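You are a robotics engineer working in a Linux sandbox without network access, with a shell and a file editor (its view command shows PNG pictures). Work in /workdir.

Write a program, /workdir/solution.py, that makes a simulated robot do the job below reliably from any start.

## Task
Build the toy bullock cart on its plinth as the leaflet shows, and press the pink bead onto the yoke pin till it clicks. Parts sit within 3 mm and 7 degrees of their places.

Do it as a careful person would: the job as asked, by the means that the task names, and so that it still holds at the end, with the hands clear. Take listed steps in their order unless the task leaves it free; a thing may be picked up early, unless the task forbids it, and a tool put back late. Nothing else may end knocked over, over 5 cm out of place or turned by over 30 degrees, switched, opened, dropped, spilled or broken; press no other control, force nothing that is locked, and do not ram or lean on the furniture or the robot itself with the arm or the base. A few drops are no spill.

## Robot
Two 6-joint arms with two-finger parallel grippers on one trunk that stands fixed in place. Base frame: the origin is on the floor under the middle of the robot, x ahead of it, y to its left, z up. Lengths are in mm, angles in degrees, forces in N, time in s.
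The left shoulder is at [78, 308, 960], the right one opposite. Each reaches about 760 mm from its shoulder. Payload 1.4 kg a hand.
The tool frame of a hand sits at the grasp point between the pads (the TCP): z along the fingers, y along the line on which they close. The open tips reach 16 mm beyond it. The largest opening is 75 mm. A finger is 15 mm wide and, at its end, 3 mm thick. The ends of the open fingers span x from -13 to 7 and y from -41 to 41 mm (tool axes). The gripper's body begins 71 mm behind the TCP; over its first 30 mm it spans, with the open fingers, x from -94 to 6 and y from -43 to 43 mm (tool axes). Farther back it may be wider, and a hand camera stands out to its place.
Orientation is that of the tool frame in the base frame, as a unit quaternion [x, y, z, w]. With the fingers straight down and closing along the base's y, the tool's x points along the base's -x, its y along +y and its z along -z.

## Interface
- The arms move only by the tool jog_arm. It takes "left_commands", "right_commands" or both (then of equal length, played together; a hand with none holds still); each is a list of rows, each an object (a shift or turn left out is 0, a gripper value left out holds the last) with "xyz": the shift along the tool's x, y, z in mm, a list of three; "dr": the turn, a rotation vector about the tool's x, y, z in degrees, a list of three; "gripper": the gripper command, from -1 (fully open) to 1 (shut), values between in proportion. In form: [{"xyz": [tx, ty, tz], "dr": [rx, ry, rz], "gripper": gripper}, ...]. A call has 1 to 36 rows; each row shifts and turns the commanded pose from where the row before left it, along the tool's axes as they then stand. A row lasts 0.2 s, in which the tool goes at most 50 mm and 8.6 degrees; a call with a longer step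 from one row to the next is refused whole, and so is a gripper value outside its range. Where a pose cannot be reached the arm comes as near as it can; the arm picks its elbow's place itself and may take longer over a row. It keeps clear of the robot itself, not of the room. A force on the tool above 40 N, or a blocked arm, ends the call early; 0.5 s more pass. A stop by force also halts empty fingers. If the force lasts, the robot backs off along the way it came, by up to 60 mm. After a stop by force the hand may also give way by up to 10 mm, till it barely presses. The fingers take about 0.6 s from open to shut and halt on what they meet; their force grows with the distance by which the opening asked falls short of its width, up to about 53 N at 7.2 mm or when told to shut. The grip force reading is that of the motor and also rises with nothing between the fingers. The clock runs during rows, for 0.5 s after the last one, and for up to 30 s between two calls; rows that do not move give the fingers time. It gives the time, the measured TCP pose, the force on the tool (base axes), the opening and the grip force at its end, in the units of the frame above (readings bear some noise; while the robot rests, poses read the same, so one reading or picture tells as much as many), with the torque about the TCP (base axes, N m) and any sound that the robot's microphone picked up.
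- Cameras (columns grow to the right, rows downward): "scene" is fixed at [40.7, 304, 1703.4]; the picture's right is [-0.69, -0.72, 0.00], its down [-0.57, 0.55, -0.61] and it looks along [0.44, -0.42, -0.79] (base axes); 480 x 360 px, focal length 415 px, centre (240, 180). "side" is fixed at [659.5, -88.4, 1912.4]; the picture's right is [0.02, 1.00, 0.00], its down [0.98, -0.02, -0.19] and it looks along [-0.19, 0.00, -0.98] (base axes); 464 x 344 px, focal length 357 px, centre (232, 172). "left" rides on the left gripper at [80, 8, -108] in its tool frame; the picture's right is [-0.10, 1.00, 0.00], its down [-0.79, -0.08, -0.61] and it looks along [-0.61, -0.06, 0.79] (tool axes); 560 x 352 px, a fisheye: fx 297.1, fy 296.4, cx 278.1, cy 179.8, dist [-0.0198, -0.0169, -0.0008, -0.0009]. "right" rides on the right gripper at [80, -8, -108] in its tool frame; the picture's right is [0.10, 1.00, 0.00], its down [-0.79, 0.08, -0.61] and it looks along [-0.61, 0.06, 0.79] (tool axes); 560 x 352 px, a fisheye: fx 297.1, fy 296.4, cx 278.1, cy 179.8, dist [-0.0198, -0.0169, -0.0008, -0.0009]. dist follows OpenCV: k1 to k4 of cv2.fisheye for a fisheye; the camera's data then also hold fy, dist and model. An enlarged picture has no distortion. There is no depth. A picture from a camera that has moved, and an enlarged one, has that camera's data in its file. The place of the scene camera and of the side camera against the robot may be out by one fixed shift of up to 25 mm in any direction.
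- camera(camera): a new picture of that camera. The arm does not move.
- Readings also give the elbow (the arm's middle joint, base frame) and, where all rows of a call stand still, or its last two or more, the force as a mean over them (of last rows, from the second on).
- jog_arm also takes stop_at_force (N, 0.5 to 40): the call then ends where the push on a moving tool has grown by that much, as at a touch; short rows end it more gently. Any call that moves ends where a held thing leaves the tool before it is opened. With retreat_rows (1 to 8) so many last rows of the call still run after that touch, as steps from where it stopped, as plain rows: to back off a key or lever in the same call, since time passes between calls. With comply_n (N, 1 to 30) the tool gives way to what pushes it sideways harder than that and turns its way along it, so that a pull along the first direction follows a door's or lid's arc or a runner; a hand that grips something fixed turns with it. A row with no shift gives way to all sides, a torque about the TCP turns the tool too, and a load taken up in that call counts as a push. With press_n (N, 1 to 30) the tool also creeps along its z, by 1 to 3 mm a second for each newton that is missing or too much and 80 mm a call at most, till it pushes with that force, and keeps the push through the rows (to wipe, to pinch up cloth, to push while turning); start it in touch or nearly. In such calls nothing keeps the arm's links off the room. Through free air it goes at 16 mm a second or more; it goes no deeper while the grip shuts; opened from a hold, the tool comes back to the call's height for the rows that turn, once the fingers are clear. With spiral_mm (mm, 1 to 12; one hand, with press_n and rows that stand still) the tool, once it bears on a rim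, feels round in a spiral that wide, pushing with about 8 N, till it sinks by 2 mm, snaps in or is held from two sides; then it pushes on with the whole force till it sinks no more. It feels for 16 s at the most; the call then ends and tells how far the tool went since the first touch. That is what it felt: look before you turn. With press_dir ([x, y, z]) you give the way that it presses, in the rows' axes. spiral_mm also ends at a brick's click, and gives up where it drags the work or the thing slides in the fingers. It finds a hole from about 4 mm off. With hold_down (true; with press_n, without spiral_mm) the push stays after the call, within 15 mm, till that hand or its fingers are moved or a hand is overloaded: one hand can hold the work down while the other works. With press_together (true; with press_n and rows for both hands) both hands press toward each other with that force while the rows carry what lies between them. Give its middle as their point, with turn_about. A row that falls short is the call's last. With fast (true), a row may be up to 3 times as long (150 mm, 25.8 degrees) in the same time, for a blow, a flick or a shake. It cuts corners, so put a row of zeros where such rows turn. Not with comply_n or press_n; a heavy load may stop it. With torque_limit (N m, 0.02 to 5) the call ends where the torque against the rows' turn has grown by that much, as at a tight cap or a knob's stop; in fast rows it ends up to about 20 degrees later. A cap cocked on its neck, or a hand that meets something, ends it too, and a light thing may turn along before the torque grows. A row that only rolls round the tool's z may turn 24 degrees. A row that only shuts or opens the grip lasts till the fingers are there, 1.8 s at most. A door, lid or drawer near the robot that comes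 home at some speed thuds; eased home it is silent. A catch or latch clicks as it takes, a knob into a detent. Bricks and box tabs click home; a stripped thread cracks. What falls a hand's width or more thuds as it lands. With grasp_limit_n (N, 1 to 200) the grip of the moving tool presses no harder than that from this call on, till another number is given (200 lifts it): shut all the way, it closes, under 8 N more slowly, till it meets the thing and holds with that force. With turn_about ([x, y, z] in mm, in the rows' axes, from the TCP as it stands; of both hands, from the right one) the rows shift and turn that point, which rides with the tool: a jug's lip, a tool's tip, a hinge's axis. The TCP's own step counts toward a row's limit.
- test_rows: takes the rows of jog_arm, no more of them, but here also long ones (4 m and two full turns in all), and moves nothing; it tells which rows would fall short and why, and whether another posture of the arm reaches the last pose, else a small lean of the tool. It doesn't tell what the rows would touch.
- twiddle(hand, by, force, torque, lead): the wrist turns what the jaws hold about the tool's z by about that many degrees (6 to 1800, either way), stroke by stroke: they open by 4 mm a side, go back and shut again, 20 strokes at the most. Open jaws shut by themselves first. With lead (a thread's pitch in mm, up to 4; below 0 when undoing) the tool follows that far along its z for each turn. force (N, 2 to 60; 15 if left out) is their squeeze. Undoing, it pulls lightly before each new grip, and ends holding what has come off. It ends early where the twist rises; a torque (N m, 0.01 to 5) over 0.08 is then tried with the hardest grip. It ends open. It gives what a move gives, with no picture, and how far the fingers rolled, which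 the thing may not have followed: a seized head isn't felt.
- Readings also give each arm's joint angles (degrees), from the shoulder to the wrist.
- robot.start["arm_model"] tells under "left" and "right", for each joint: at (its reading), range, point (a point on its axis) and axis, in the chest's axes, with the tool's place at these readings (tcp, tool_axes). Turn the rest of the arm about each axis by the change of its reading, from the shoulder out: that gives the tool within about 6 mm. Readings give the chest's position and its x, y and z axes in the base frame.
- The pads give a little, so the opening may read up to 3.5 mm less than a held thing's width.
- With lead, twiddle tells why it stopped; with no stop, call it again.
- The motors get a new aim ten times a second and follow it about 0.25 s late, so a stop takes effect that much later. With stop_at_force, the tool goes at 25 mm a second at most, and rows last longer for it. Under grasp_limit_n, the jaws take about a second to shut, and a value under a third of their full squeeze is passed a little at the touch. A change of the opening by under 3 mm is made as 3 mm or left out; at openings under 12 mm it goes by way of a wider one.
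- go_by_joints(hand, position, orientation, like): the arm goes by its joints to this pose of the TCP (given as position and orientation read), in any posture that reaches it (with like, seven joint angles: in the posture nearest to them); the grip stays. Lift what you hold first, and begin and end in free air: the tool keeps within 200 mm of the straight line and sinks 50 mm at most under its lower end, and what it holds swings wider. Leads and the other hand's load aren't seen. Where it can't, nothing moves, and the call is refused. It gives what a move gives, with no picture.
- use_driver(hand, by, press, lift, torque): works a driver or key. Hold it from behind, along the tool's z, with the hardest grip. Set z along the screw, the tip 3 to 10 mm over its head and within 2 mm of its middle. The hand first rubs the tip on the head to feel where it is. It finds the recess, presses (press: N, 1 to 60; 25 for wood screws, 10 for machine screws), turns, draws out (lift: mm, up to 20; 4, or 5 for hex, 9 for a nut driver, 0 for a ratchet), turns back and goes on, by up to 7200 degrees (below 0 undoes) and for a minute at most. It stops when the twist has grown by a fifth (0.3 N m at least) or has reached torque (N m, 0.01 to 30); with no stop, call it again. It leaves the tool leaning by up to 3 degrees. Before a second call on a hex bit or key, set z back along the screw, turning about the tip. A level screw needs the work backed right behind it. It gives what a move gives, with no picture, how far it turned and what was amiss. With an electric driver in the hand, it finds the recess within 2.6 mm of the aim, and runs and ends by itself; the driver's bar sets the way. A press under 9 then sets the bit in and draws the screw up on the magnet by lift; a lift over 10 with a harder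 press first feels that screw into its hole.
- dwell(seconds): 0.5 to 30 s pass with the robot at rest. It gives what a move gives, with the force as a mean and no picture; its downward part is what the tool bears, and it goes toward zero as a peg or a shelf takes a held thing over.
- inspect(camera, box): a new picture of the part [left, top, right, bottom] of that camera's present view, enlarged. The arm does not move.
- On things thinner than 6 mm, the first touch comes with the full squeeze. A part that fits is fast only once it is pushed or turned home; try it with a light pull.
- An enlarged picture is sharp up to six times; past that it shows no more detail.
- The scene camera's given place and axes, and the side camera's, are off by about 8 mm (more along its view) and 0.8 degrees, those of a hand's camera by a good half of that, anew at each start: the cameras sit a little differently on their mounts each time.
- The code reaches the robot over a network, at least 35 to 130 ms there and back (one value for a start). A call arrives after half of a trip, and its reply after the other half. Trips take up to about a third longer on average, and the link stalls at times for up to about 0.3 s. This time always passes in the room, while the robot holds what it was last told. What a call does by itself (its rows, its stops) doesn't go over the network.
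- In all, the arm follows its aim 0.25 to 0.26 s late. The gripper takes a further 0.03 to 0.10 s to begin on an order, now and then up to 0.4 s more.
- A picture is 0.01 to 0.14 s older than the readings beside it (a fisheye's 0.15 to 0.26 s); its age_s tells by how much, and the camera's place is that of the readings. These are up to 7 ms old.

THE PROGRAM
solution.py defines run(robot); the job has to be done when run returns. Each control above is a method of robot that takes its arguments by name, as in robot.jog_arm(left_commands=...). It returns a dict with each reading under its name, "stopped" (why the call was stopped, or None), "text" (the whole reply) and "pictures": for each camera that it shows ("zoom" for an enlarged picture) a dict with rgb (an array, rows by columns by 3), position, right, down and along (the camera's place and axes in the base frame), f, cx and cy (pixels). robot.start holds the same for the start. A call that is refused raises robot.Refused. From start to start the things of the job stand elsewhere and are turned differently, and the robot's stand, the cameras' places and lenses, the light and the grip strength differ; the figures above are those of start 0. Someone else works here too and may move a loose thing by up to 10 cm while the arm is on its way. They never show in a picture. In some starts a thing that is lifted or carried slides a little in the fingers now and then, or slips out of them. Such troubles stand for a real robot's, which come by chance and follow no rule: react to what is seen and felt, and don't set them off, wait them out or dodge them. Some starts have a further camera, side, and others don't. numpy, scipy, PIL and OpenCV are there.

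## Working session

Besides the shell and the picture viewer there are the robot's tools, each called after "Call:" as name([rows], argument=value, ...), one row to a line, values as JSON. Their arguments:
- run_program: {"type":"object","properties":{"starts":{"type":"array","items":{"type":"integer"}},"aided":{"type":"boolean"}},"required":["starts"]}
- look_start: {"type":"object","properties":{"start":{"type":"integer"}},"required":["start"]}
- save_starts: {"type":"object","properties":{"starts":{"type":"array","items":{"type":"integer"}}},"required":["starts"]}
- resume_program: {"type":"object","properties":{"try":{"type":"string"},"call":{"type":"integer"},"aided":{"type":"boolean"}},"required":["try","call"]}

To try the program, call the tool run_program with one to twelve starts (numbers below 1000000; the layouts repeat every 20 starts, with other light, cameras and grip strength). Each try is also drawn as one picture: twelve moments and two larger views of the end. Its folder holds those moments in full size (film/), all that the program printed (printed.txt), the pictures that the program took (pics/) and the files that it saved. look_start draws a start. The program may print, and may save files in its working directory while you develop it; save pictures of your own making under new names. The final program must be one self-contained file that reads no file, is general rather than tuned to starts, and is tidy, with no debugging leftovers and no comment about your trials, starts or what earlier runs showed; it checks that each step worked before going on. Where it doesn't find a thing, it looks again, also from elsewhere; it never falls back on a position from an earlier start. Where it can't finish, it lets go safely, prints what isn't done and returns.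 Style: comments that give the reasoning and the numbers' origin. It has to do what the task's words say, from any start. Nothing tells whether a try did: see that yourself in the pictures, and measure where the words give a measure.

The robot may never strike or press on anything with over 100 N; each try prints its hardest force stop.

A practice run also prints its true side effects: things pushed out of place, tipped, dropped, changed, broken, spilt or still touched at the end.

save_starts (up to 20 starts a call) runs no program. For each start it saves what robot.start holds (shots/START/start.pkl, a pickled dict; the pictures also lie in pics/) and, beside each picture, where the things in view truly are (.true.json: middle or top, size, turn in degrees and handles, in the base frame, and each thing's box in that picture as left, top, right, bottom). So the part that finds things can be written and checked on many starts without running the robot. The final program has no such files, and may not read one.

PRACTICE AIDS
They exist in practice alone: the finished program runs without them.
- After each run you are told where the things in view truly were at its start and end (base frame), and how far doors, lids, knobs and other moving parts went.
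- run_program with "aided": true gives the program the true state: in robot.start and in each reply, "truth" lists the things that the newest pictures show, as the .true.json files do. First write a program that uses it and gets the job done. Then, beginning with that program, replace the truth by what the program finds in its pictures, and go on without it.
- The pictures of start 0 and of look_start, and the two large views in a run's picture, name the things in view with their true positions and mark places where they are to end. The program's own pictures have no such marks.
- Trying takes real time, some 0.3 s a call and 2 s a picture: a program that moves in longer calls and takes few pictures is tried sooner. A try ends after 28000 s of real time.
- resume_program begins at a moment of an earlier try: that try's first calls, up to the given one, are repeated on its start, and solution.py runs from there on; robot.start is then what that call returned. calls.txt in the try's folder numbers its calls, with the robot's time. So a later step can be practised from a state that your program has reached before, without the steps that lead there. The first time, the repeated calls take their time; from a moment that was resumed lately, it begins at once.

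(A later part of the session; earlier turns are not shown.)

```bash
cd /workdir && ls && wc -l src/* && cat src/g_plan.py
```

```text
__pycache__
an1.py
an2.py
an3.py
build.py
cal.pkl
dev.py
dry.py
dryall.sh
ed.py
fake.py
fit.py
hook.py
kin0.py
layouts.pkl
pics
plan.json
q.py
raw.py
rect.py
retrack.py
rp.py
runs
sess.py
shots
solution.py
src
src_023
src_025
src_027
st.py
start0
t_plan.py
t_survey.py
tile.py
v
wh.py
x1.py
x2.py
x3.py
x4.py
x5.py
x6.py
   305 src/a_geometry.py
   202 src/b_parts.py
   352 src/c_sight.py
   108 src/d_search.py
   241 src/e_world.py
   368 src/f_arm.py
   320 src/g_plan.py
   278 src/h_move.py
   576 src/i_job.py
  2750 total


# ---------------------------------------------------------------- planning grasps and ways

class Grasps:
    """All ways to hold a kind of part: tool poses in its frame (grasps, symmetric copies), widths and costs."""

    def __init__(self, kind, pinches):
        points, found = kind.shape.points, []
        for point, closing, cost in pinches:
            for side in (1, -1)[:1 if kind.round else 2]:
                across = along(side * np.array(closing), point) @ turn(X, 90 * DEG)
                x, y, z = carry(inverse(across), points).T
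                spans = abs(y[np.hypot(x, z) < (7 if cost >= BY_EDGES else 4)])
                width = 2 * spans[spans < max(15, spans.min() + 3)].max()
                near = points[abs(y) > width / 2 - 0.5]
                by_ends = kind.round and not np.any([point[:2], closing[:2]])      # then the copies go all round
                for angle, depth in itertools.product(range(0, 360, 360 if by_ends else 12), (3, 8, 11.5, 13.5)):
                    tool = across @ turn(Y, angle * DEG) @ shift(0, 0, -depth)
                    if self.fits(carry(inverse(tool), near), width) and carry(inverse(tool), kind.shape.extremes)[:, 2].min() > -62:
                        found.append((tool, width, cost + 0.8 * (depth / 11.5) ** 6, depth, cost >= BY_EDGES))
        tools, self.widths, self.costs, self.depths, self.by_edges = map(np.array, zip(*found))
        self.tools = kind.copies @ tools[:, None]

    @staticmethod
    def fits(points, width):
        """Whether fingers that close to that width meet the part nowhere but at the pinch."""
        x, y, z = points.T
        back, front, inner, outer = finger_spans(z)
        gap = abs(y) - width / 2
        return not np.any((z < 17.5) & (x > back - 1.5) & (x < front + 1.5) & (gap > inner + 0.7) & (gap < outer + 8))


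def cover_hand():
    """Balls (x, y, z, radius, finger) that cover the hand, with margins that grow away from the fingertips."""
    balls, z = [], 14.0
    while z > -70:
        back, front, _, outer = finger_spans(z)
        radius = max(2, 0.5 * outer)
        balls += [(x, side * (outer - radius), z, radius + 0.5 + 0.05 * (16 - z), side) for side in (1, -1)
                  for x in np.linspace(back + radius, front - radius, int((front - back) / radius / 1.9) + 1)]
        z -= 1.7 * radius
    balls += [(x, y, -83, 19, 0) for x in (-84, -57, -30, -3) for y in (-39, -13, 13, 39)]
    balls += [(-44, 0, z, 38, 0) for z in (-110, -135)] + [(-44, 0, -166, 54, 0)]
    balls += [(x, 0, -119, 17, 0) for x in (10, 32, 54)] + [(x, y, -114, 21, 0) for x in (72, 84) for y in (-6, 6)]
    return np.array(balls)


HAND_BALLS = cover_hand()
CHEST_FRONT, CHEST_TOP, SHOULDER, LIMB_RADIUS = 125, 965, (75, 305, 975), 55
BACK_OFF = 45       # how far from a grasp the open hand waits


def hand_balls(tools, openings):
    return carry(tools, HAND_BALLS[:, :3] + np.asarray(openings)[..., None, None] / 2 * HAND_BALLS[:, 4:] * Y)


def forearm_balls(side, joints):
    elbow, wrist = (pose[:, None, :3, 3] for pose in link_poses(side, joints)[1:3])
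    return wrist + np.linspace(0, 1, 6)[:, None] * (elbow - wrist)


def arm_balls(side, joints, openings):
    """Centres and radii of the balls of the hand and the forearm, in each of these postures."""
    return (np.hstack([hand_balls(link_poses(side, joints)[-1], openings), forearm_balls(side, joints)]),
            np.r_[HAND_BALLS[:, 3], np.full(6, LIMB_RADIUS)])


class Room:
    """Tells how far an arm stays from the things on the table, from the table and from the robot's chest."""

    FAR = 30

    def __init__(self, world, without=None):
        things = [thing for thing in world.scenery if isinstance(thing, Thing) and not thing.rides_on(without)]
        self.world, self.without = world, without
        self.points = np.vstack([np.zeros((1, 3))] + [carry(thing.pose(), thing.shape.points) for thing in things])
        # The larger a ball, the thinner the cloud of points that will do for it.
        self.trees = [cKDTree(self.points[np.unique(self.points // size @ (1, 1e4, 1e8), return_index=True)[1]], balanced_tree=False)
                      for size in (1, 3, 8)]

    def gaps(self, centres, radii, far=FAR):
        x, y, z = np.moveaxis(centres, -1, 0)
        gaps = np.min([z - self.world.ground(centres, (self.without, self.world.bed)), np.maximum(x - CHEST_FRONT, z - CHEST_TOP),
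                       np.sqrt((x - SHOULDER[0]) ** 2 + (abs(y) - SHOULDER[1]) ** 2 + (z - SHOULDER[2]) ** 2) - LIMB_RADIUS], 0)
        gaps, classes = np.minimum((gaps - radii).min(1), far), np.digitize(radii, (8, 25))
        for size in np.unique(classes)[::-1]:
            these, clear = classes == size, gaps > -5
            distances = self.trees[size].query(centres[clear][:, these], distance_upper_bound=radii[these].max() + far)[0]
            gaps[clear] = np.minimum(gaps[clear], (distances - radii[these]).min(1))
        return gaps

    def arm_gaps(self, hand, joints, openings):
        return self.gaps(*arm_balls(hand.side, joints, openings))

    def crowding(self, tools, openings, lift, graze=1.5, exact=True):
        """The cost of tight room for the hand at each of these poses: the open hand comes or goes along its z, the part
        along the lift. The arm is soft, so it may graze things by a little. If not exact, only the ground counts."""
        centres, radii = hand_balls(tools, openings), HAND_BALLS[:, 3]
        back, costs = -BACK_OFF * tools[:, None, :3, 2], np.zeros(len(tools))
        for move, weight, few in ((0 * back, 4, 1), (0.3 * back, 1, 3), (back, 1, 5), (0 * back + lift, 1, 3))[:4 if exact else 1]:
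            keep, these = np.isfinite(costs), (radii > 10) | (np.arange(len(radii)) % few == 0)
            moved = centres[keep][:, these] + move[keep]
            gaps = self.gaps(moved, radii[these], 8) if exact else (moved[..., 2] - self.world.ground(moved) - radii[these]).min(1, initial=8)
            costs[keep] += np.where(gaps > -graze, weight * (np.exp(-gaps / 3) - np.exp(-8 / 3)), np.inf)
        return costs

    def costs(self, hands, tools, openings, station, **options):
        """The cost, by hand and pose, of taking or leaving a part with the tool at these poses."""
        costs = np.array([awkwardness(hand, tools, station.lift(), station.upright) for hand in hands])
        for hand, own in zip(hands, costs):
            these = np.flatnonzero(np.isfinite(own))
            own[these[self.gaps(forearm_balls(hand.side, hand.joints_for(tools[these])), np.full(6, LIMB_RADIUS), 1) < 0]] = np.inf
        these = np.isfinite(costs).any(0)
        costs[:, these] += self.crowding(tools[these], openings[these], station.lift(), **options)
        return costs


def awkwardness(hand, tools, lift, upright):
    """The cost of the tool's lean, and of the arm's postures as it comes to each of these poses and leaves it."""
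    lifts, costs = np.broadcast_to(lift, tools.shape[:-2] + (3,)), strain(hand.joints_for(tools))
    these = np.isfinite(costs) & (tools[..., 2, 2] < 0.1)
    tools, costs[~these] = tools[these], np.inf
    ends = strain(hand.joints_for(np.array([tools @ shift(-BACK_OFF * Z), shift(lifts[these]) @ tools])))
    costs[these] = np.maximum(costs[these], ends.max(0)) + upright * (angle_between(tools[:, :3, 2], -Z) / (45 * DEG)) ** 2
    return costs


def outside_cart(points):
    """How far points (in the plinth's frame) lie outside the plinth and the lanes along which the wheels come."""
    flat = points[..., :2]
    return np.minimum((abs(flat) - PLINTH_HALF).max(-1), (abs(flat - (BED_X, 0)) - (22, 105)).max(-1))


class Station:
    """A pose in which a part rests: on the ground (no base), or fitted to a base along its own z, that deep.
    The tips are the points of the part that go in first; unless given, the end of a peg. It goes in askew by the
    pose so named; upright tells how much it matters that the tool is."""

    def __init__(self, base, local, depth=0.0, tips=None, play=0.4, askew=np.eye(4), upright=1):
        self.base, self.local, self.depth, self.play, self.askew, self.upright = base, local, depth, play, askew, upright
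        self.tips = np.array([-depth * Z] if tips is None else tips, float)

    def pose(self):
        return self.local if self.base is None else self.base.pose() @ self.local

    def way_out(self):
        return Z if self.base is None else self.pose()[:3, 2]

    def mouths(self):
        """Where the tips are as they first touch."""
        return carry(self.pose(), self.tips + self.depth * Z)

    def lift(self):
        return (self.depth + 22) * self.way_out()

    def copy_for(self, part):
        """The symmetric copy of this pose that the part is nearest to."""
        poses = inverse(self.pose() @ part.kind.copies) @ part.pose()
        return part.kind.copies[np.argmax(np.trace(poses, axis1=1, axis2=2))]

    def misfit(self, part):
        """The part's pose relative to its place."""
        return inverse(self.pose()) @ part.pose() @ inverse(self.copy_for(part))

    def miss(self, part):
        """Where its tips are, from their places and along the station's axes."""
        return carry(self.misfit(part), self.tips) - self.tips

    def tilt(self, part, wanted=np.eye(4)):
        misfit = inverse(wanted) @ self.misfit(part)
        return angle_between(misfit[:3, 2], Z) if part.kind.round else np.linalg.norm(rotvec(misfit))

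    def holds(self, part):
        """Whether the part sits here, with some margin to the 3 mm and 7 degrees that are allowed."""
        if part.name == 'bead':     # loose, it sits only 2 mm higher
            return not part.must_click
        miss = self.miss(part)
        return abs(miss[:, 2]).max() < 2.3 and np.linalg.norm(miss[:, :2], axis=1).max() < 2.2 + self.play and self.tilt(part) < 6 * DEG

    def engages(self, part):
        """Whether the part has at least begun to go in."""
        miss = self.miss(part)
        return (np.all((miss[:, 2] > -4) & (miss[:, 2] < self.depth - 3)) and self.tilt(part) < 14 * DEG
                and np.linalg.norm(miss[:, :2], axis=1).max() < 2.6 + self.play)

    def assume(self, part, height, doubt):
        """Takes the part to be in here, that high (give or take the doubt) and turned about its axis as it was."""
        misfit, axis = self.misfit(part), abs(self.local[:3, 2])
        local = self.local @ shift(height * Z) @ turn(Z, np.arctan2(misfit[1, 0], misfit[0, 0])) @ self.copy_for(part)
        tilt = min(2.5, 150 * self.play / part.shape.reach)
        part.put(self.base, local, tilt + axis * (4 if part.kind.round else 0.5), self.play + axis * (doubt - self.play))


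class Route:
    """The cheapest way to bring a part to one of its goals, if need be by putting it down and taking it anew."""

    REGRASP = 7

    def __init__(self, world, hands, part, goals, spare, makeshift=False):
        self.world, self.hands, self.part, self.goals, self.spare = world, hands, part, goals, spare
        self.room, self.pivot = Room(world, part), None       # the point of the tool about which a part pinched aslant rolls
        if makeshift not in part.kind.grasps:
            part.kind.grasps[makeshift] = Grasps(part.kind, part.kind.makeshifts if makeshift else part.kind.pinches)
        self.fair_cost = self.REGRASP + 2       # below this, no way by another place is sought
        if goals is None:       # anywhere out of the way
            spots, self.fair_cost = self.spots(part.kind.steady_turns), 30
            self.goals = goals = [spots[int(step * len(spots))] for step in steps(min(len(spots), 24), 1)]
            if not goals:
                raise Trouble(f'there is no room to put the {part.name} down')
        self.grasps, self.stations = part.kind.grasps[makeshift], list(goals)
        self.tables, self.exact = [self.table(goal, True).min(-1) for goal in goals], set(range(len(goals)))

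    def opening(self, width, station=None):
        """Fingers that leave a fitted part open less than those that come for a loose one."""
        return np.clip(width + (5 if station in self.goals and station.depth else self.spare), 13, OPEN)

    def table(self, station, exact):
        """Costs by hand, grasp and symmetric copy."""
        tools, shape = (station.pose() @ self.grasps.tools).reshape(-1, 4, 4), self.grasps.tools.shape[:2]
        openings = self.opening(np.repeat(self.grasps.widths, shape[1]), station)
        return self.room.costs(self.hands, tools, openings, station, exact=exact).reshape(2, *shape) + self.grasps.costs[:, None] / 2

    def spots(self, turns):
        """Free, level places within easy reach, with the part turned in these ways; and the free holes made for it."""
        world, shape, cell = self.world, self.part.shape, 5
        if self.part.large:
            return [Station(None, pose) for pose in world.plinth_stops]
        grid = np.stack(np.meshgrid(np.arange(150, 800, cell), np.arange(-750, 750, cell), 0.0, indexing='ij'), -1)[:, :, 0]
        grid[..., 2] = levels = world.ground(grid)
        clear = world.on_table(grid, (22, 45)) & (levels == cv2.erode(levels, None))
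        for pose in world.plinth.pose(), world.plinth_place:
            clear &= outside_cart(carry(inverse(pose), grid)) > 8

        def cells(points):
            return tuple(np.moveaxis(np.clip(np.round((points - grid[0, 0])[..., :2] / cell), 0, np.array(levels.shape) - 1), -1, 0).astype(int))

        points = self.room.trees[1].data
        clear[cells(points[points[:, 2] > levels[cells(points)] + 3])] = False
        room = cell * cv2.distanceTransform(np.uint8(clear), cv2.DIST_L2, 5)
        places, turns = grid[::2, ::2][room[::2, ::2] > 8], turns @ shift(-shape.middle)
        handy = abs(np.hypot(places[:, 0] - 60, abs(places[:, 1]) - 300) - 420)
        places, handy = places[handy < 200], handy[handy < 200]
        outlines = carry(turns, shape.points[(steps(40, 1) * len(shape.points)).astype(int)])
        free = np.array([room[cells(places[:, None] + outline)].min(1) for outline in outlines])
        worth = np.where(free.max(0) > 8, np.minimum(free, 50).mean(0) - 0.2 * handy, -np.inf)
        stations = [Station(tray, pose, -shape.points[:, 2].min()) for tray, pose in self.part.homes
                    if self.part not in world.racked
                    and self.room.trees[0].query(carry(tray.pose() @ pose, 20 * Z))[0] > 14]
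        for side in (1, 1, 1, -1, -1, -1, -1, 0, 0):        # some for each hand, some between them
            here = np.where(side * places[:, 1] > 0 if side else abs(places[:, 1]) < 220, worth, -np.inf)
            if here.max(initial=-np.inf) > -np.inf:
                best = here.argmax()
                worth[np.linalg.norm(places - places[best], axis=1) < 70] = -np.inf
                stations += [Station(None, pose) for pose in world.settle(shape, shift(places[best]) @ turns[free[:, best] > 8])]
        return stations

    def best(self, first_costs):
        """The number of the best next station and the whole cost, given what it costs to get to each station."""
        totals = first_costs(True)
        if totals[:len(self.goals)].min() < self.fair_cost:
            return totals[:len(self.goals)].argmin(), totals[:len(self.goals)].min()
        if len(self.stations) == len(self.goals):
            self.stations += self.spots(self.part.kind.steady_turns)
            self.tables += [self.table(station, False).min(-1) for station in self.stations[len(self.goals):]]
        while True:
            tables = np.array(self.tables)
            to_go = np.where(np.arange(len(tables)) < len(self.goals), 0, np.inf)
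            for _ in range(3):
                holding = (tables + to_go[:, None, None]).min(0)
                to_go = np.minimum(to_go, (tables + holding).min((1, 2)) + self.REGRASP)
            totals = first_costs(False) + to_go
            chain = [totals.argmin()]
            while chain[-1] >= len(self.goals) and len(chain) < 4:
                chain.append(np.argmin((tables[chain[-1]] + tables).min((1, 2)) + to_go + np.isin(range(len(tables)), chain) * 99))
            if self.exact.issuperset(chain) or totals.min() == np.inf:
                return chain[0], totals.min()
            for number in set(chain) - self.exact:
                self.tables[number] = self.table(self.stations[number], True).min(-1)
                self.exact.add(number)

    def pick(self, station):
        """How tight the room is, the hand, the grasp's width and its tool pose (in the part's frame) to take the part.
        A grasp that has been used before has evidently not done the job, so others are preferred."""
        table = self.table(station, True)
        for hand, grasp in self.part.grips:
            changes = inverse(grasp) @ self.grasps.tools
            distances = np.linalg.norm(changes[..., :3, 3], axis=-1) / 12 + np.linalg.norm(changes[..., :3, :3] - np.eye(3), axis=(2, 3))
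            table[self.hands.index(hand)] += 3 * np.exp(-distances.min(1, keepdims=True) / 0.6)
        number, cost = self.best(lambda _: (table.min(-1) + np.array(self.tables)).min((1, 2)))
        if cost == np.inf:
            return None
        hand, grasp, copy = np.unravel_index(np.argmin(table + self.tables[number][..., None]), table.shape)
        self.cost, self.next = cost, self.stations[number]  # DEV
        self.pivot = self.grasps.depths[grasp] * Z if self.grasps.by_edges[grasp] else None
        width, tool = self.grasps.widths[grasp], self.grasps.tools[grasp, copy]
        tightness = self.room.crowding(station.pose() @ tool[None], self.opening(width[None], station), station.lift())[0]
        return tightness, self.hands[hand], width, tool

    def put(self, hand):
        """The next station for the part as it really sits in the hand, and the symmetric copy to go for."""
        tools, known, self.room = self.part.kind.copies @ inverse(self.part.local), {}, Room(self.world, self.part)

        def costs(number):
            station, exact = self.stations[number], number in self.exact
            if (number, exact) not in known:
                openings = np.full(len(tools), self.opening(hand.width + 1, station))
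                known[number, exact] = self.room.costs([hand], station.pose() @ tools, openings, station, graze=4, exact=exact)[0]
            return known[number, exact]

        number, cost = self.best(lambda _: np.array([costs(number).min() for number in range(len(self.stations))]))
        if cost < np.inf:
            return self.stations[number], self.part.kind.copies[costs(number).argmin()]
        # It is held so awkwardly that it can only be let go just above a free place, however it may then fall.
        for station in self.spots(turn(Z, np.arange(-60, 61, 30) * DEG) @ frame(self.part.pose()[:3, :3])):
            for height in (0, 6, 14) * (not station.depth):
                tool = shift(height * Z) @ station.pose() @ inverse(self.part.local)
                if self.room.costs([hand], tool[None], np.array([hand.width + 8]), station, graze=4)[0, 0] < np.inf:
                    return Station(None, shift(height * Z) @ station.pose()), np.eye(4)
        raise Trouble(f'there is no place for the {self.part.name} as it is held')
```

```bash
cd /workdir && sed -n 1,420p src/i_job.py
```

```text
# ---------------------------------------------------------------- picking and fitting

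def near_fingers(hand, part):
    """Points that a picture of the part at the fingertips has to hold."""
    points, tips = carry(part.pose(), part.shape.extremes), carry(hand.pose(), 10 * Z)
    return np.vstack([points[np.linalg.norm(points - tips, axis=1) < 110], around(tips, 45)])


class Fitting:
    """One go at fitting a held part, while the camera of its hand and that of the other hand watch from two sides."""

    def __init__(self, fitter, hand, station, copy):
        self.fitter, self.hand, self.station, self.copy = fitter, hand, station, copy
        self.part, self.watcher, self.sights, self.pressed = hand.held, None, [], False

    def tool(self, gap):
        """The tool's pose with the part's tips that far before the mouths."""
        station = self.station
        return shift((station.depth + gap) * station.way_out()) @ station.pose() @ station.askew @ self.copy @ inverse(self.part.local)

    def tips(self):
        return carry(self.part.local @ inverse(self.copy), self.station.tips)

    def height(self):
        return self.station.miss(self.part)[:, 2].max()

    def gap(self):
        return self.station.miss(self.part)[:, 2].min() - self.station.depth

    def inside(self):
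        """Whether the part is in so far that it would stay. It is then never pulled out again: if it is tilted,
        it locks in its hole and takes the cart along."""
        miss = self.station.miss(self.part)
        return self.pressed or (-8 < self.height() < 0.58 * self.station.depth
                                and np.linalg.norm(miss[:, :2], axis=1).max() < 4 + self.station.play)

    def doubt(self):
        """The covariance of the tips against their base, along the station's axes."""
        axes = self.station.pose()[:3, :3]
        return np.mean([axes.T @ self.part.doubt(self.station.base, mouth) @ axes for mouth in self.station.mouths()], 0)

    def doubt_across(self):
        return np.sqrt(np.linalg.eigvalsh(self.doubt()[:2, :2])[-1])

    def scene(self):
        """What the pictures have to hold: the part, and enough of the base to tell where the mouths are."""
        middle, base = self.station.mouths().mean(0), self.station.base
        points = carry(base.pose(), base.shape.points[::5])
        return np.vstack([points[np.linalg.norm(points - middle, axis=1) < 100], around(middle, 45), near_fingers(self.hand, self.part)])

    def watch(self, *cameras):
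        """Looks through these cameras, or through both."""
        seen, base = {}, self.station.base
        for camera in cameras or [self.hand.camera] + [self.watcher] * (self.watcher is not None):
            before = self.station.miss(self.part)  # DEV
            for thing, support in self.fitter.look(camera, self.scene(), self.part, base).support.items():
                seen[thing] = max(support, seen.get(thing, 0))
            log('   miss', self.station.miss(self.part).round(2).tolist(), 'was', before.round(1).tolist(), (rotvec(self.station.misfit(self.part)) / DEG).round(1), 'sd', np.sqrt(np.diag(self.doubt())).round(2))
        for thing in base, self.part:
            if not cameras and seen.get(thing, 1) < World.FAIR - 0.05:
                thing.checked = thing is self.hand.held
                raise Trouble(f'the {thing.name} is not where it should be')

    def post_watcher(self):
        """Brings the other camera to where it will tell most about the tips, once they are just before the mouths."""
        fitter, world, hand, station = self.fitter, self.fitter.world, self.hand, self.station
        things, real, home = [self.part, station.base, *hand.fingers], world.remember(), self.tool(-station.depth)

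        def judge(camera):
            world.foresee(camera.preview(points), things)
            return 14 * self.doubt_across() + 4 * np.sqrt(self.doubt()[2, 2])

        postures = [joints for joints in hand.joints_for(np.array([self.tool(6), home, home @ shift(-BACK_OFF * Z)]))
                    if np.all(np.isfinite(joints))] + [hand.joints]
        hand.stand(postures[0], hand.width)
        hand.wander(10)
        points = self.scene()
        world.foresee(hand.camera.preview(points), things)
        ranked = fitter.rank_views([fitter.other(hand)], station.mouths().mean(0) + 5 * station.way_out(), (240, 310, 390, 480), 32,
                                   judge, self.sights, postures)
        world.restore(real)
        camera = fitter.take_view(ranked, self.sights)
        log('   views', len(ranked), [(round(r[0], 1), r[3].round(2).tolist()) for r in ranked[:3]], 'took', camera and self.sights[-1].round(2))
        if camera is not None:
            self.watcher = camera
            self.watch(camera)

    def approach(self):
        self.fitter.travel(self.hand, self.hand.joints_for(self.tool(25)))
        self.part.loosen(1, 0.3)
        self.watch(self.hand.camera)
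        self.post_watcher()

    def line_up(self, aside):
        """Brings the tips before the mouths, till a look finds no more than a small correction to be made."""
        hand, station = self.hand, self.station
        for count in range(7):
            if self.gap() > 17 or station.tilt(self.part, station.askew) > (2.2 + 0.7 * count) * DEG:
                hand.slide(self.tool(13), pace=0.3)     # with all joints at work it may stray by 4 mm
                hand.trim(self.tips(), station.mouths() + aside, 1.5, station.way_out(), 7)
            else:
                moved = hand.trim(self.tips(), station.mouths() + aside, 0.6, station.way_out(), 5)
                if moved < 2.5:
                    return
                if moved == np.inf:
                    self.back_out()
            self.watch()
            if self.doubt_across() > 0.65 and len(self.sights) < 2:
                self.post_watcher()
        raise Trouble(f'the {self.part.name} can not be lined up')

    def back_out(self):
        hand, way, gap = self.hand, self.station.way_out(), self.gap()
        if gap < -3:
            hand.withdraw((9 - gap) * way, 0.2)
        else:       # by one joint, so that the others keep their aim
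            hand.go([hand.led_on(self.tips(), way, max(7 - gap, 4))], 0.2, free=False)
        self.fitter.shaken(hand)

    def wiggle(self, force, sideways):
        """Pushes the part in lightly, with a growing push all round and a twist to and fro."""
        axes, angles = self.station.pose()[:3, :3], np.arange(18) * 60 * DEG
        sizes = np.linspace(0.45, 1, len(angles)) * sideways
        sizes[[0, -1]] = 0
        pushes = np.c_[sizes * np.cos(angles), sizes * np.sin(angles), np.full(len(angles), -force)]
        twists = np.outer(100 * sizes * np.sin(0.75 * angles) * (not self.part.kind.round), Z)
        self.hand.bear(self.tips().mean(0), np.c_[pushes @ axes.T, twists @ axes.T])
        log('   wiggled', self.station.miss(self.part).round(2).tolist())

    def enter(self):
        """Gets the tips into the mouths. After two misses the pictures are taken to be a little off, and it aims aside."""
        hand, station = self.hand, self.station
        for misses, offset in enumerate([(0, 0), (0, 0), (0, 1), (0, -1), (1, 0), (-1, 0)]):
            aside = 1.2 * station.pose()[:3, :2] @ np.linalg.eigh(self.doubt()[:2, :2])[1] @ offset
            self.line_up(aside)
            hand.stab(self.tips(), station.mouths() + aside, station.way_out(), min(station.depth + 2, 11))
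            log('   stabbed', station.miss(self.part).round(2).tolist(), 'lag', ((hand.aim - hand.joints) / DEG).round(1))
            if self.height() > station.depth - 0.55 * min(station.depth, 11):       # held up on the rim: it feels about
                self.wiggle(1.2, 2.6 if self.part.name == 'bullock' else 1.7)
            self.fitter.shaken(hand, pushed=True)
            if self.gap() < -2:
                self.watch()
                if station.engages(self.part) or self.inside():
                    return
            self.back_out()
            self.watch()
            if misses % 2 == 0:
                self.post_watcher()
        raise Trouble(f'the {self.part.name} does not go in')

    def seat(self):
        """Takes a part that has begun to go in home, or so near that its weight does the rest."""
        hand, station = self.hand, self.station
        falls = station.way_out()[2]
        for count, force in enumerate((0, 0, 2, 3.5)[int(falls > 0.5) + int(self.height() < 3.5):]):
            if station.miss(self.part)[:, 2].mean() < 1.5 + falls * (0.8 + 0.5 * count) + 2 * self.part.must_click:
                break
            if force:       # the arm gives by about 4 mm a newton
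                self.wiggle(force + min(self.height(), 8) / 4, 0.7 + force / 2)
            else:
                hand.slide(*[self.tool(self.gap() + 3)] * count, self.tool(-station.depth - 2), pace=GENTLY, free=False)
                log('   slid', station.miss(self.part).round(2).tolist(), 'lag', ((hand.aim - hand.joints) / DEG).round(1))
            self.fitter.shaken(hand, pushed=True)
            self.watch()
        if not self.inside():
            raise Trouble(f'the {self.part.name} does not go home')

    def press_home(self):
        """Presses ever harder, within the 6 to 30 N that push fits need, till there is a click."""
        hand, self.pressed = self.hand, True
        for force in (11, 16, 20, 24, 29, 34):
            if self.part.must_click:
                hand.bear(self.tips()[0], [np.r_[-force * self.station.way_out(), 0, 0, 0]])
                log('   pressed', force, self.station.miss(self.part).round(2).tolist(), self.part.must_click)
        hand.relax()
        self.fitter.shaken(hand)
        if self.part.must_click:
            raise Trouble(f'the {self.part.name} does not click')

    def let_go(self):
        station, part, height = self.station, self.part, max(self.height(), 0)
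        self.fitter.release(self.hand, station.base)
        self.fitter.shaken(self.hand)
        fall = height * station.way_out()[2] / 2
        station.assume(part, height - fall, 1 + fall)
        self.watch()
        part.checked = station.engages(part) if part.must_click else station.holds(part)
        if not part.checked:
            raise Trouble(f'the {part.name} does not sit right')

    def run(self, begun=False):
        """Fits the part, or only takes it home if it has begun to go in. From the side the wrist is too soft
        to press; a part that has to click is then left on its pin, to be taken anew from above."""
        log('fit', self.part.name, 'at', self.station.pose()[:3, 3].round(), 'z', self.tool(0)[:3, 2].round(2), 'q', (self.hand.joints_for(self.tool(0)) / DEG).round())
        if not begun:
            self.approach()
        try:
            if not begun:
                self.enter()
            elif not self.part.must_click:
                self.post_watcher()
            if self.part.must_click and (begun or angle_between(self.hand.pose()[:3, 2], -Z) < 25 * DEG):
                self.press_home()
            else:
                self.seat()
        except Trouble:
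            if self.hand.held is not None and self.inside():
                self.let_go()
            elif self.hand.held is not None:
                self.hand.withdraw(max(20 - self.gap(), 10) * self.station.way_out(), 0.2)
                self.fitter.shaken(self.hand)
            raise
        self.let_go()


class Fitter(Robot):
    """Takes parts from where they lie to where they are wanted."""

    def __init__(self, robot):
        super().__init__(robot)
        self.fitted = {}        # station: part

    def shaken(self, hand, pushed=False):
        """After a touch, the hand may have bent, the part slid in it and the plinth shifted. While it is pushed on,
        the bed rocks on its posts by up to 7 degrees."""
        hand.wander(30)
        if hand.held is not None:
            hand.held.loosen(1.5, 0.5)
        self.world.plinth.jolt(0.6)
        for station, part in self.fitted.items():
            station.assume(part, np.clip(station.misfit(part)[2, 3], 0, 3) if part.name == 'wheel' else 0, 0.5)
        if self.world.bed in self.fitted.values():
            self.world.bed.loosen(np.array([3.5 if pushed else 1, 0, 0]), 0, about=np.zeros(3))

    def choose_grasp(self, part, goals):
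        """The route, hand, width and grasp. Where room is tight, the fingers open less, or take the part to a better
        place first."""
        rest, options = Station(None, part.pose(), 0 if part.parent is None else 12), []
        for spare, makeshift, drawback in ((14, False, 0), (8, False, 1.5), (9, True, 3.5))[:2 + (len(part.kind.makeshifts) > 0)]:
            if all(cost > 2 + drawback for cost, _ in options):
                route = Route(self.world, self.hands, part, None if makeshift else goals, spare, makeshift)
                choice = route.pick(rest)
                options += [(choice[0] + drawback, (route, *choice[1:]))] if choice else []
        if not options:
            part.checked = False
            raise Trouble(f'there is no way to take the {part.name} to its place')
        log('   tightness', [round(option[0], 1) for option in options])
        return min(options, key=lambda option: option[0])[1]

    def reach_for(self, part, goals):
        """Chooses a grasp that leads to one of the goals, and brings the open hand before it."""
        for _ in range(4):
            self.locate(part)
            route, hand, width, grasp = self.choose_grasp(part, goals)
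            tool = part.pose() @ grasp
            log('pick', part.name, hand.name, 'cost %.1f' % route.cost, 'direct' if route.next in route.goals else 'via', 'w %.1f' % width, 'at', tool[:3, 3].round(), 'z', tool[:3, 2].round(2), 'grasp', grasp[:3, 3].round(), 'q', (hand.joints_for(tool) / DEG).round())
            self.travel(hand, hand.joints_for(tool @ shift(-BACK_OFF * Z)), route.opening(width))
            part.jolt(0.5)
            if self.spot(hand.camera, part, np.vstack([near_fingers(hand, part), around(tool[:3, 3], 50)])):
                copies = part.kind.copies @ grasp
                changes = inverse(tool) @ part.pose() @ copies
                best = np.argmax(np.trace(changes, axis1=1, axis2=2))
                if np.linalg.norm(changes[best, :3, 3]) < 16 and np.linalg.norm(rotvec(changes[best])) < 12 * DEG:
                    return hand, route, width, copies[best]
            elif part.parent is not None:
                part.parent.checked = False
        raise Trouble(f'the {part.name} does not stay where it is seen')

    def grasp(self, part, goals):
        """Grasps a part in a way that leads to one of its goals. Returns the hand and the route."""
        hand, route, width, grasp = self.reach_for(part, goals)
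        part.grips.append((hand, grasp))

        def tool(gap=0):
            return part.pose() @ grasp @ shift(-gap * Z)

        def miss():
            return (inverse(hand.pose()) @ tool())[:3, 3]

        part.checked = False
        aside = int(np.linalg.norm(miss()[:2]) > 3)
        hand.slide(*[tool(0.8 * BACK_OFF)] * aside, tool(11), tool(2), pace=[0.5] * (1 + aside) + [GENTLY])
        for _ in range(3):
            part.jolt(0.3)
            if self.look(hand.camera, near_fingers(hand, part), part).support.get(part, 0) < World.FAIR - 0.05:
                raise Trouble(f'the {part.name} is not between the fingers')
            moved = hand.trim(np.zeros((1, 3)), tool()[None, :3, 3], 1.8)
            if moved < 6 or np.linalg.norm(miss()) < 3.5 < moved == np.inf:
                break
        else:
            raise Trouble(f'the fingers do not get round the {part.name}')
        aside = miss()[1]
        log('  grasp error', miss().round(1), (rotvec(inverse(hand.pose()) @ tool()) / DEG).round(1))
        hand.grip(0)
        log('  width', hand.width)
        if not (width - 4.5 if route.pivot is None else 3) < hand.width < width + 2.5:         # the pads give by up to 3.5 mm
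            raise Trouble(f'the fingers closed to {hand.width:.0f} mm on the {part.name}, not to {width:.0f} mm')
        part.hand_over(hand)
        part.local, part.checked, hand.held = shift(-aside * Y) @ part.local, True, part
        part.loosen(3, np.array([0.8, 1, 0.8]))
        return hand, route

    def see_roll(self, hand, pivot):
        """A bar or a base that is pinched aslant may stay so, or roll till its faces lie on the pads."""
        world, part = self.world, hand.held
        period, sliding = (np.pi, 2.5) if part.name == 'bullock' else (np.pi / 2, 0.7)
        tilt = (np.arctan2(part.local[1, 2], part.local[1, 1]) + (period - np.pi) / 2) % period - period / 2
        picture, before, tries = hand.camera.zoom(near_fingers(hand, part)), world.remember(), []
        for roll in np.linspace(0, tilt, int(abs(tilt) / (8 * DEG)) + 2):
            part.local = shift(pivot) @ turn(part.local[:3, 0], roll) @ shift(-pivot) @ part.local
            part.loosen(3, sliding)
            tries.append((self.read(picture, part).support.get(part, 0), world.remember()))
            log('   roll', round(roll / DEG), 'of', round(tilt / DEG), round(tries[-1][0], 2), 'left', round(np.arctan2(part.local[1, 2], part.local[1, 1]) / DEG, 1))
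            world.restore(before)
        world.restore(max(tries, key=lambda one: one[0])[1])

    def put_down(self, hand, station, copy):
        part = hand.held

        def tool(gap):
            return shift(gap * Z) @ station.pose() @ copy @ inverse(part.local)

        log('put', part.name, 'at', station.pose()[:3, 3].round(), 'up', station.pose()[:3, 2].round(2), 'z', tool(0)[:3, 2].round(2))
        self.travel(hand, hand.joints_for(tool(25)))
        self.look(hand.camera, around(part.middle(), min(part.shape.reach + 80, 150)), part)
        hand.slide(tool(7), tool(-2), pace=(0.3, GENTLY), free=False)
        self.release(hand, None)
        part.put(None, self.world.settle(part.shape, station.pose() @ copy), 0.1, 0.1)
        part.jolt(1.5)
        self.spot(hand.camera, part, around(part.middle(), min(part.shape.reach + 40, 150)))

    def release(self, hand, base):
        """Opens the fingers as far as there is room for, and draws them back."""
        part, hand.held = hand.held, None
        part.hand_over(base)
        openings = np.clip(hand.width + np.array([20, 14, 9]), 13, OPEN)
        gaps = Room(self.world, part).arm_gaps(hand, np.tile(hand.joints, (3, 1)), openings)
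        hand.grip(openings[np.argmax(np.minimum(gaps, 2.5))])
        hand.withdraw(-BACK_OFF * hand.pose()[:3, 2])

    def bring(self, part, goals):
        """Takes a part to one of the goals, if need be by way of other places, and returns that goal.
        With no goals, any place that is out of the way will do."""
        for _ in range(5):
            if part.parent in self.hands:
                hand, route = part.parent, Route(self.world, self.hands, part, goals, 14)
            else:
                begun = [goal for goal in goals or [] if goal.depth and part in self.world.scenery and goal.engages(part)]
                hand, route = self.grasp(part, begun or goals)
                if begun and (part.must_click or begun[0].engages(part)):
                    Fitting(self, hand, begun[0], begun[0].copy_for(part)).run(begun=True)
                    return begun[0]
                hand.slide(shift(35 * Z) @ hand.pose(), pace=0.3, free=False)
                if route.pivot is not None and not part.kind.round:
                    self.see_roll(hand, route.pivot)
            station, copy = route.put(hand)
            if station.depth:
                Fitting(self, hand, station, copy).run()
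            else:
                self.put_down(hand, station, copy)
            if goals is None or (station in goals and not part.must_click):
                return station
        raise Trouble(f'the {part.name} got no nearer to its place')


# ---------------------------------------------------------------- the job

def leaflet_steps(world):
    """The parts in the leaflet's order, each with its places."""
    plinth, bed, sides = world.plinth, world.bed, (1, -1)

    def pair(x):
        return [(x, 0, 0), (-x, 0, 0)]

    def on_deck(xs, ys):
        return [Station(bed, shift(x, y, DECK), 9) for x in xs for y in ys]

    stakes = np.multiply(STAKE_Y, sides)
    return [('bullock', [Station(plinth, shift(POCKET_X, side * POCKET_Y, POCKET_FLOOR), SLAB - POCKET_FLOOR, pair(34), 0.7)
                         for side in sides]),
            ('bed', [Station(plinth, shift(BED_X, 0, POST_TOP), 8.7, pair(PEG_X))]),
            # A hub that scrapes along the top of the axle catches in the cross hole, so the wheel leans outward as it comes.
            ('wheel', [Station(bed, along(side * Y, (0, side * (BOLSTER + HUB + 0.5), AXLE_Z)), 40, [-HUB * Z], 1.3,
                               shift(-0.7 * side, 0, -HUB) @ turn(Y, -5 * DEG * side) @ shift(HUB * Z)) for side in sides]),
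            ('linchpin', [Station(bed, shift(0, side * PIN_Y, AXLE_Z + 4.87), 11) for side in sides]),
            ('driver', on_deck([RIDER_X], [0])),
            ('churn', on_deck([-RIDER_X], [0])),
            ('yellow stake', on_deck([0], stakes)),
            ('red stake', on_deck([STAKE_X, -STAKE_X], stakes)),
            ('rail', [Station(bed, shift(0, y, DECK + STAKE_TOP), 12.2, pair(STAKE_X)) for y in stakes]),
            ('yoke', [Station(bed, shift(YOKE_X, 0, POLE_TOP) @ turn(Z, 90 * DEG), 16.6, pair(20))]),
            ('bead', [Station(bed, shift(YOKE_X, 0, 15), 10, [(0, 0, 0)])])]


class Job(Fitter):
    PATIENCE = 7        # tries at one step
    # While the second of each pair is in its place, the first can't have left its own.
    HELD_BY = {'bed': 'wheel', 'wheel': 'linchpin', 'yellow stake': 'rail', 'red stake': 'rail', 'yoke': 'bead'}

    def __init__(self, robot):
        super().__init__(robot)
        self.steps, self.plinth_ready, self.failures = leaflet_steps(self.world), False, collections.Counter()
        for name, stations in self.steps:
            for part in self.world.named(name):
                part.seats = [(station.base, station.local) for station in stations]

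    def loose_parts(self):
        return [part for part in self.world.parts if part not in self.world.racked]

    def survey(self):
        world = self.world
        self.search([world.left_tray, world.right_tray, world.plinth] + self.loose_parts())
        for thing in [world.left_tray, world.right_tray] + self.loose_parts() + [world.plinth]:
            self.locate(thing)

    def plinth_places(self):
        """The plinth's own pose, and others near the table's edge in which it is clear of the trays. Each has a cost:
        for the move, for tight room, and for loose parts that would have to be cleared away."""
```

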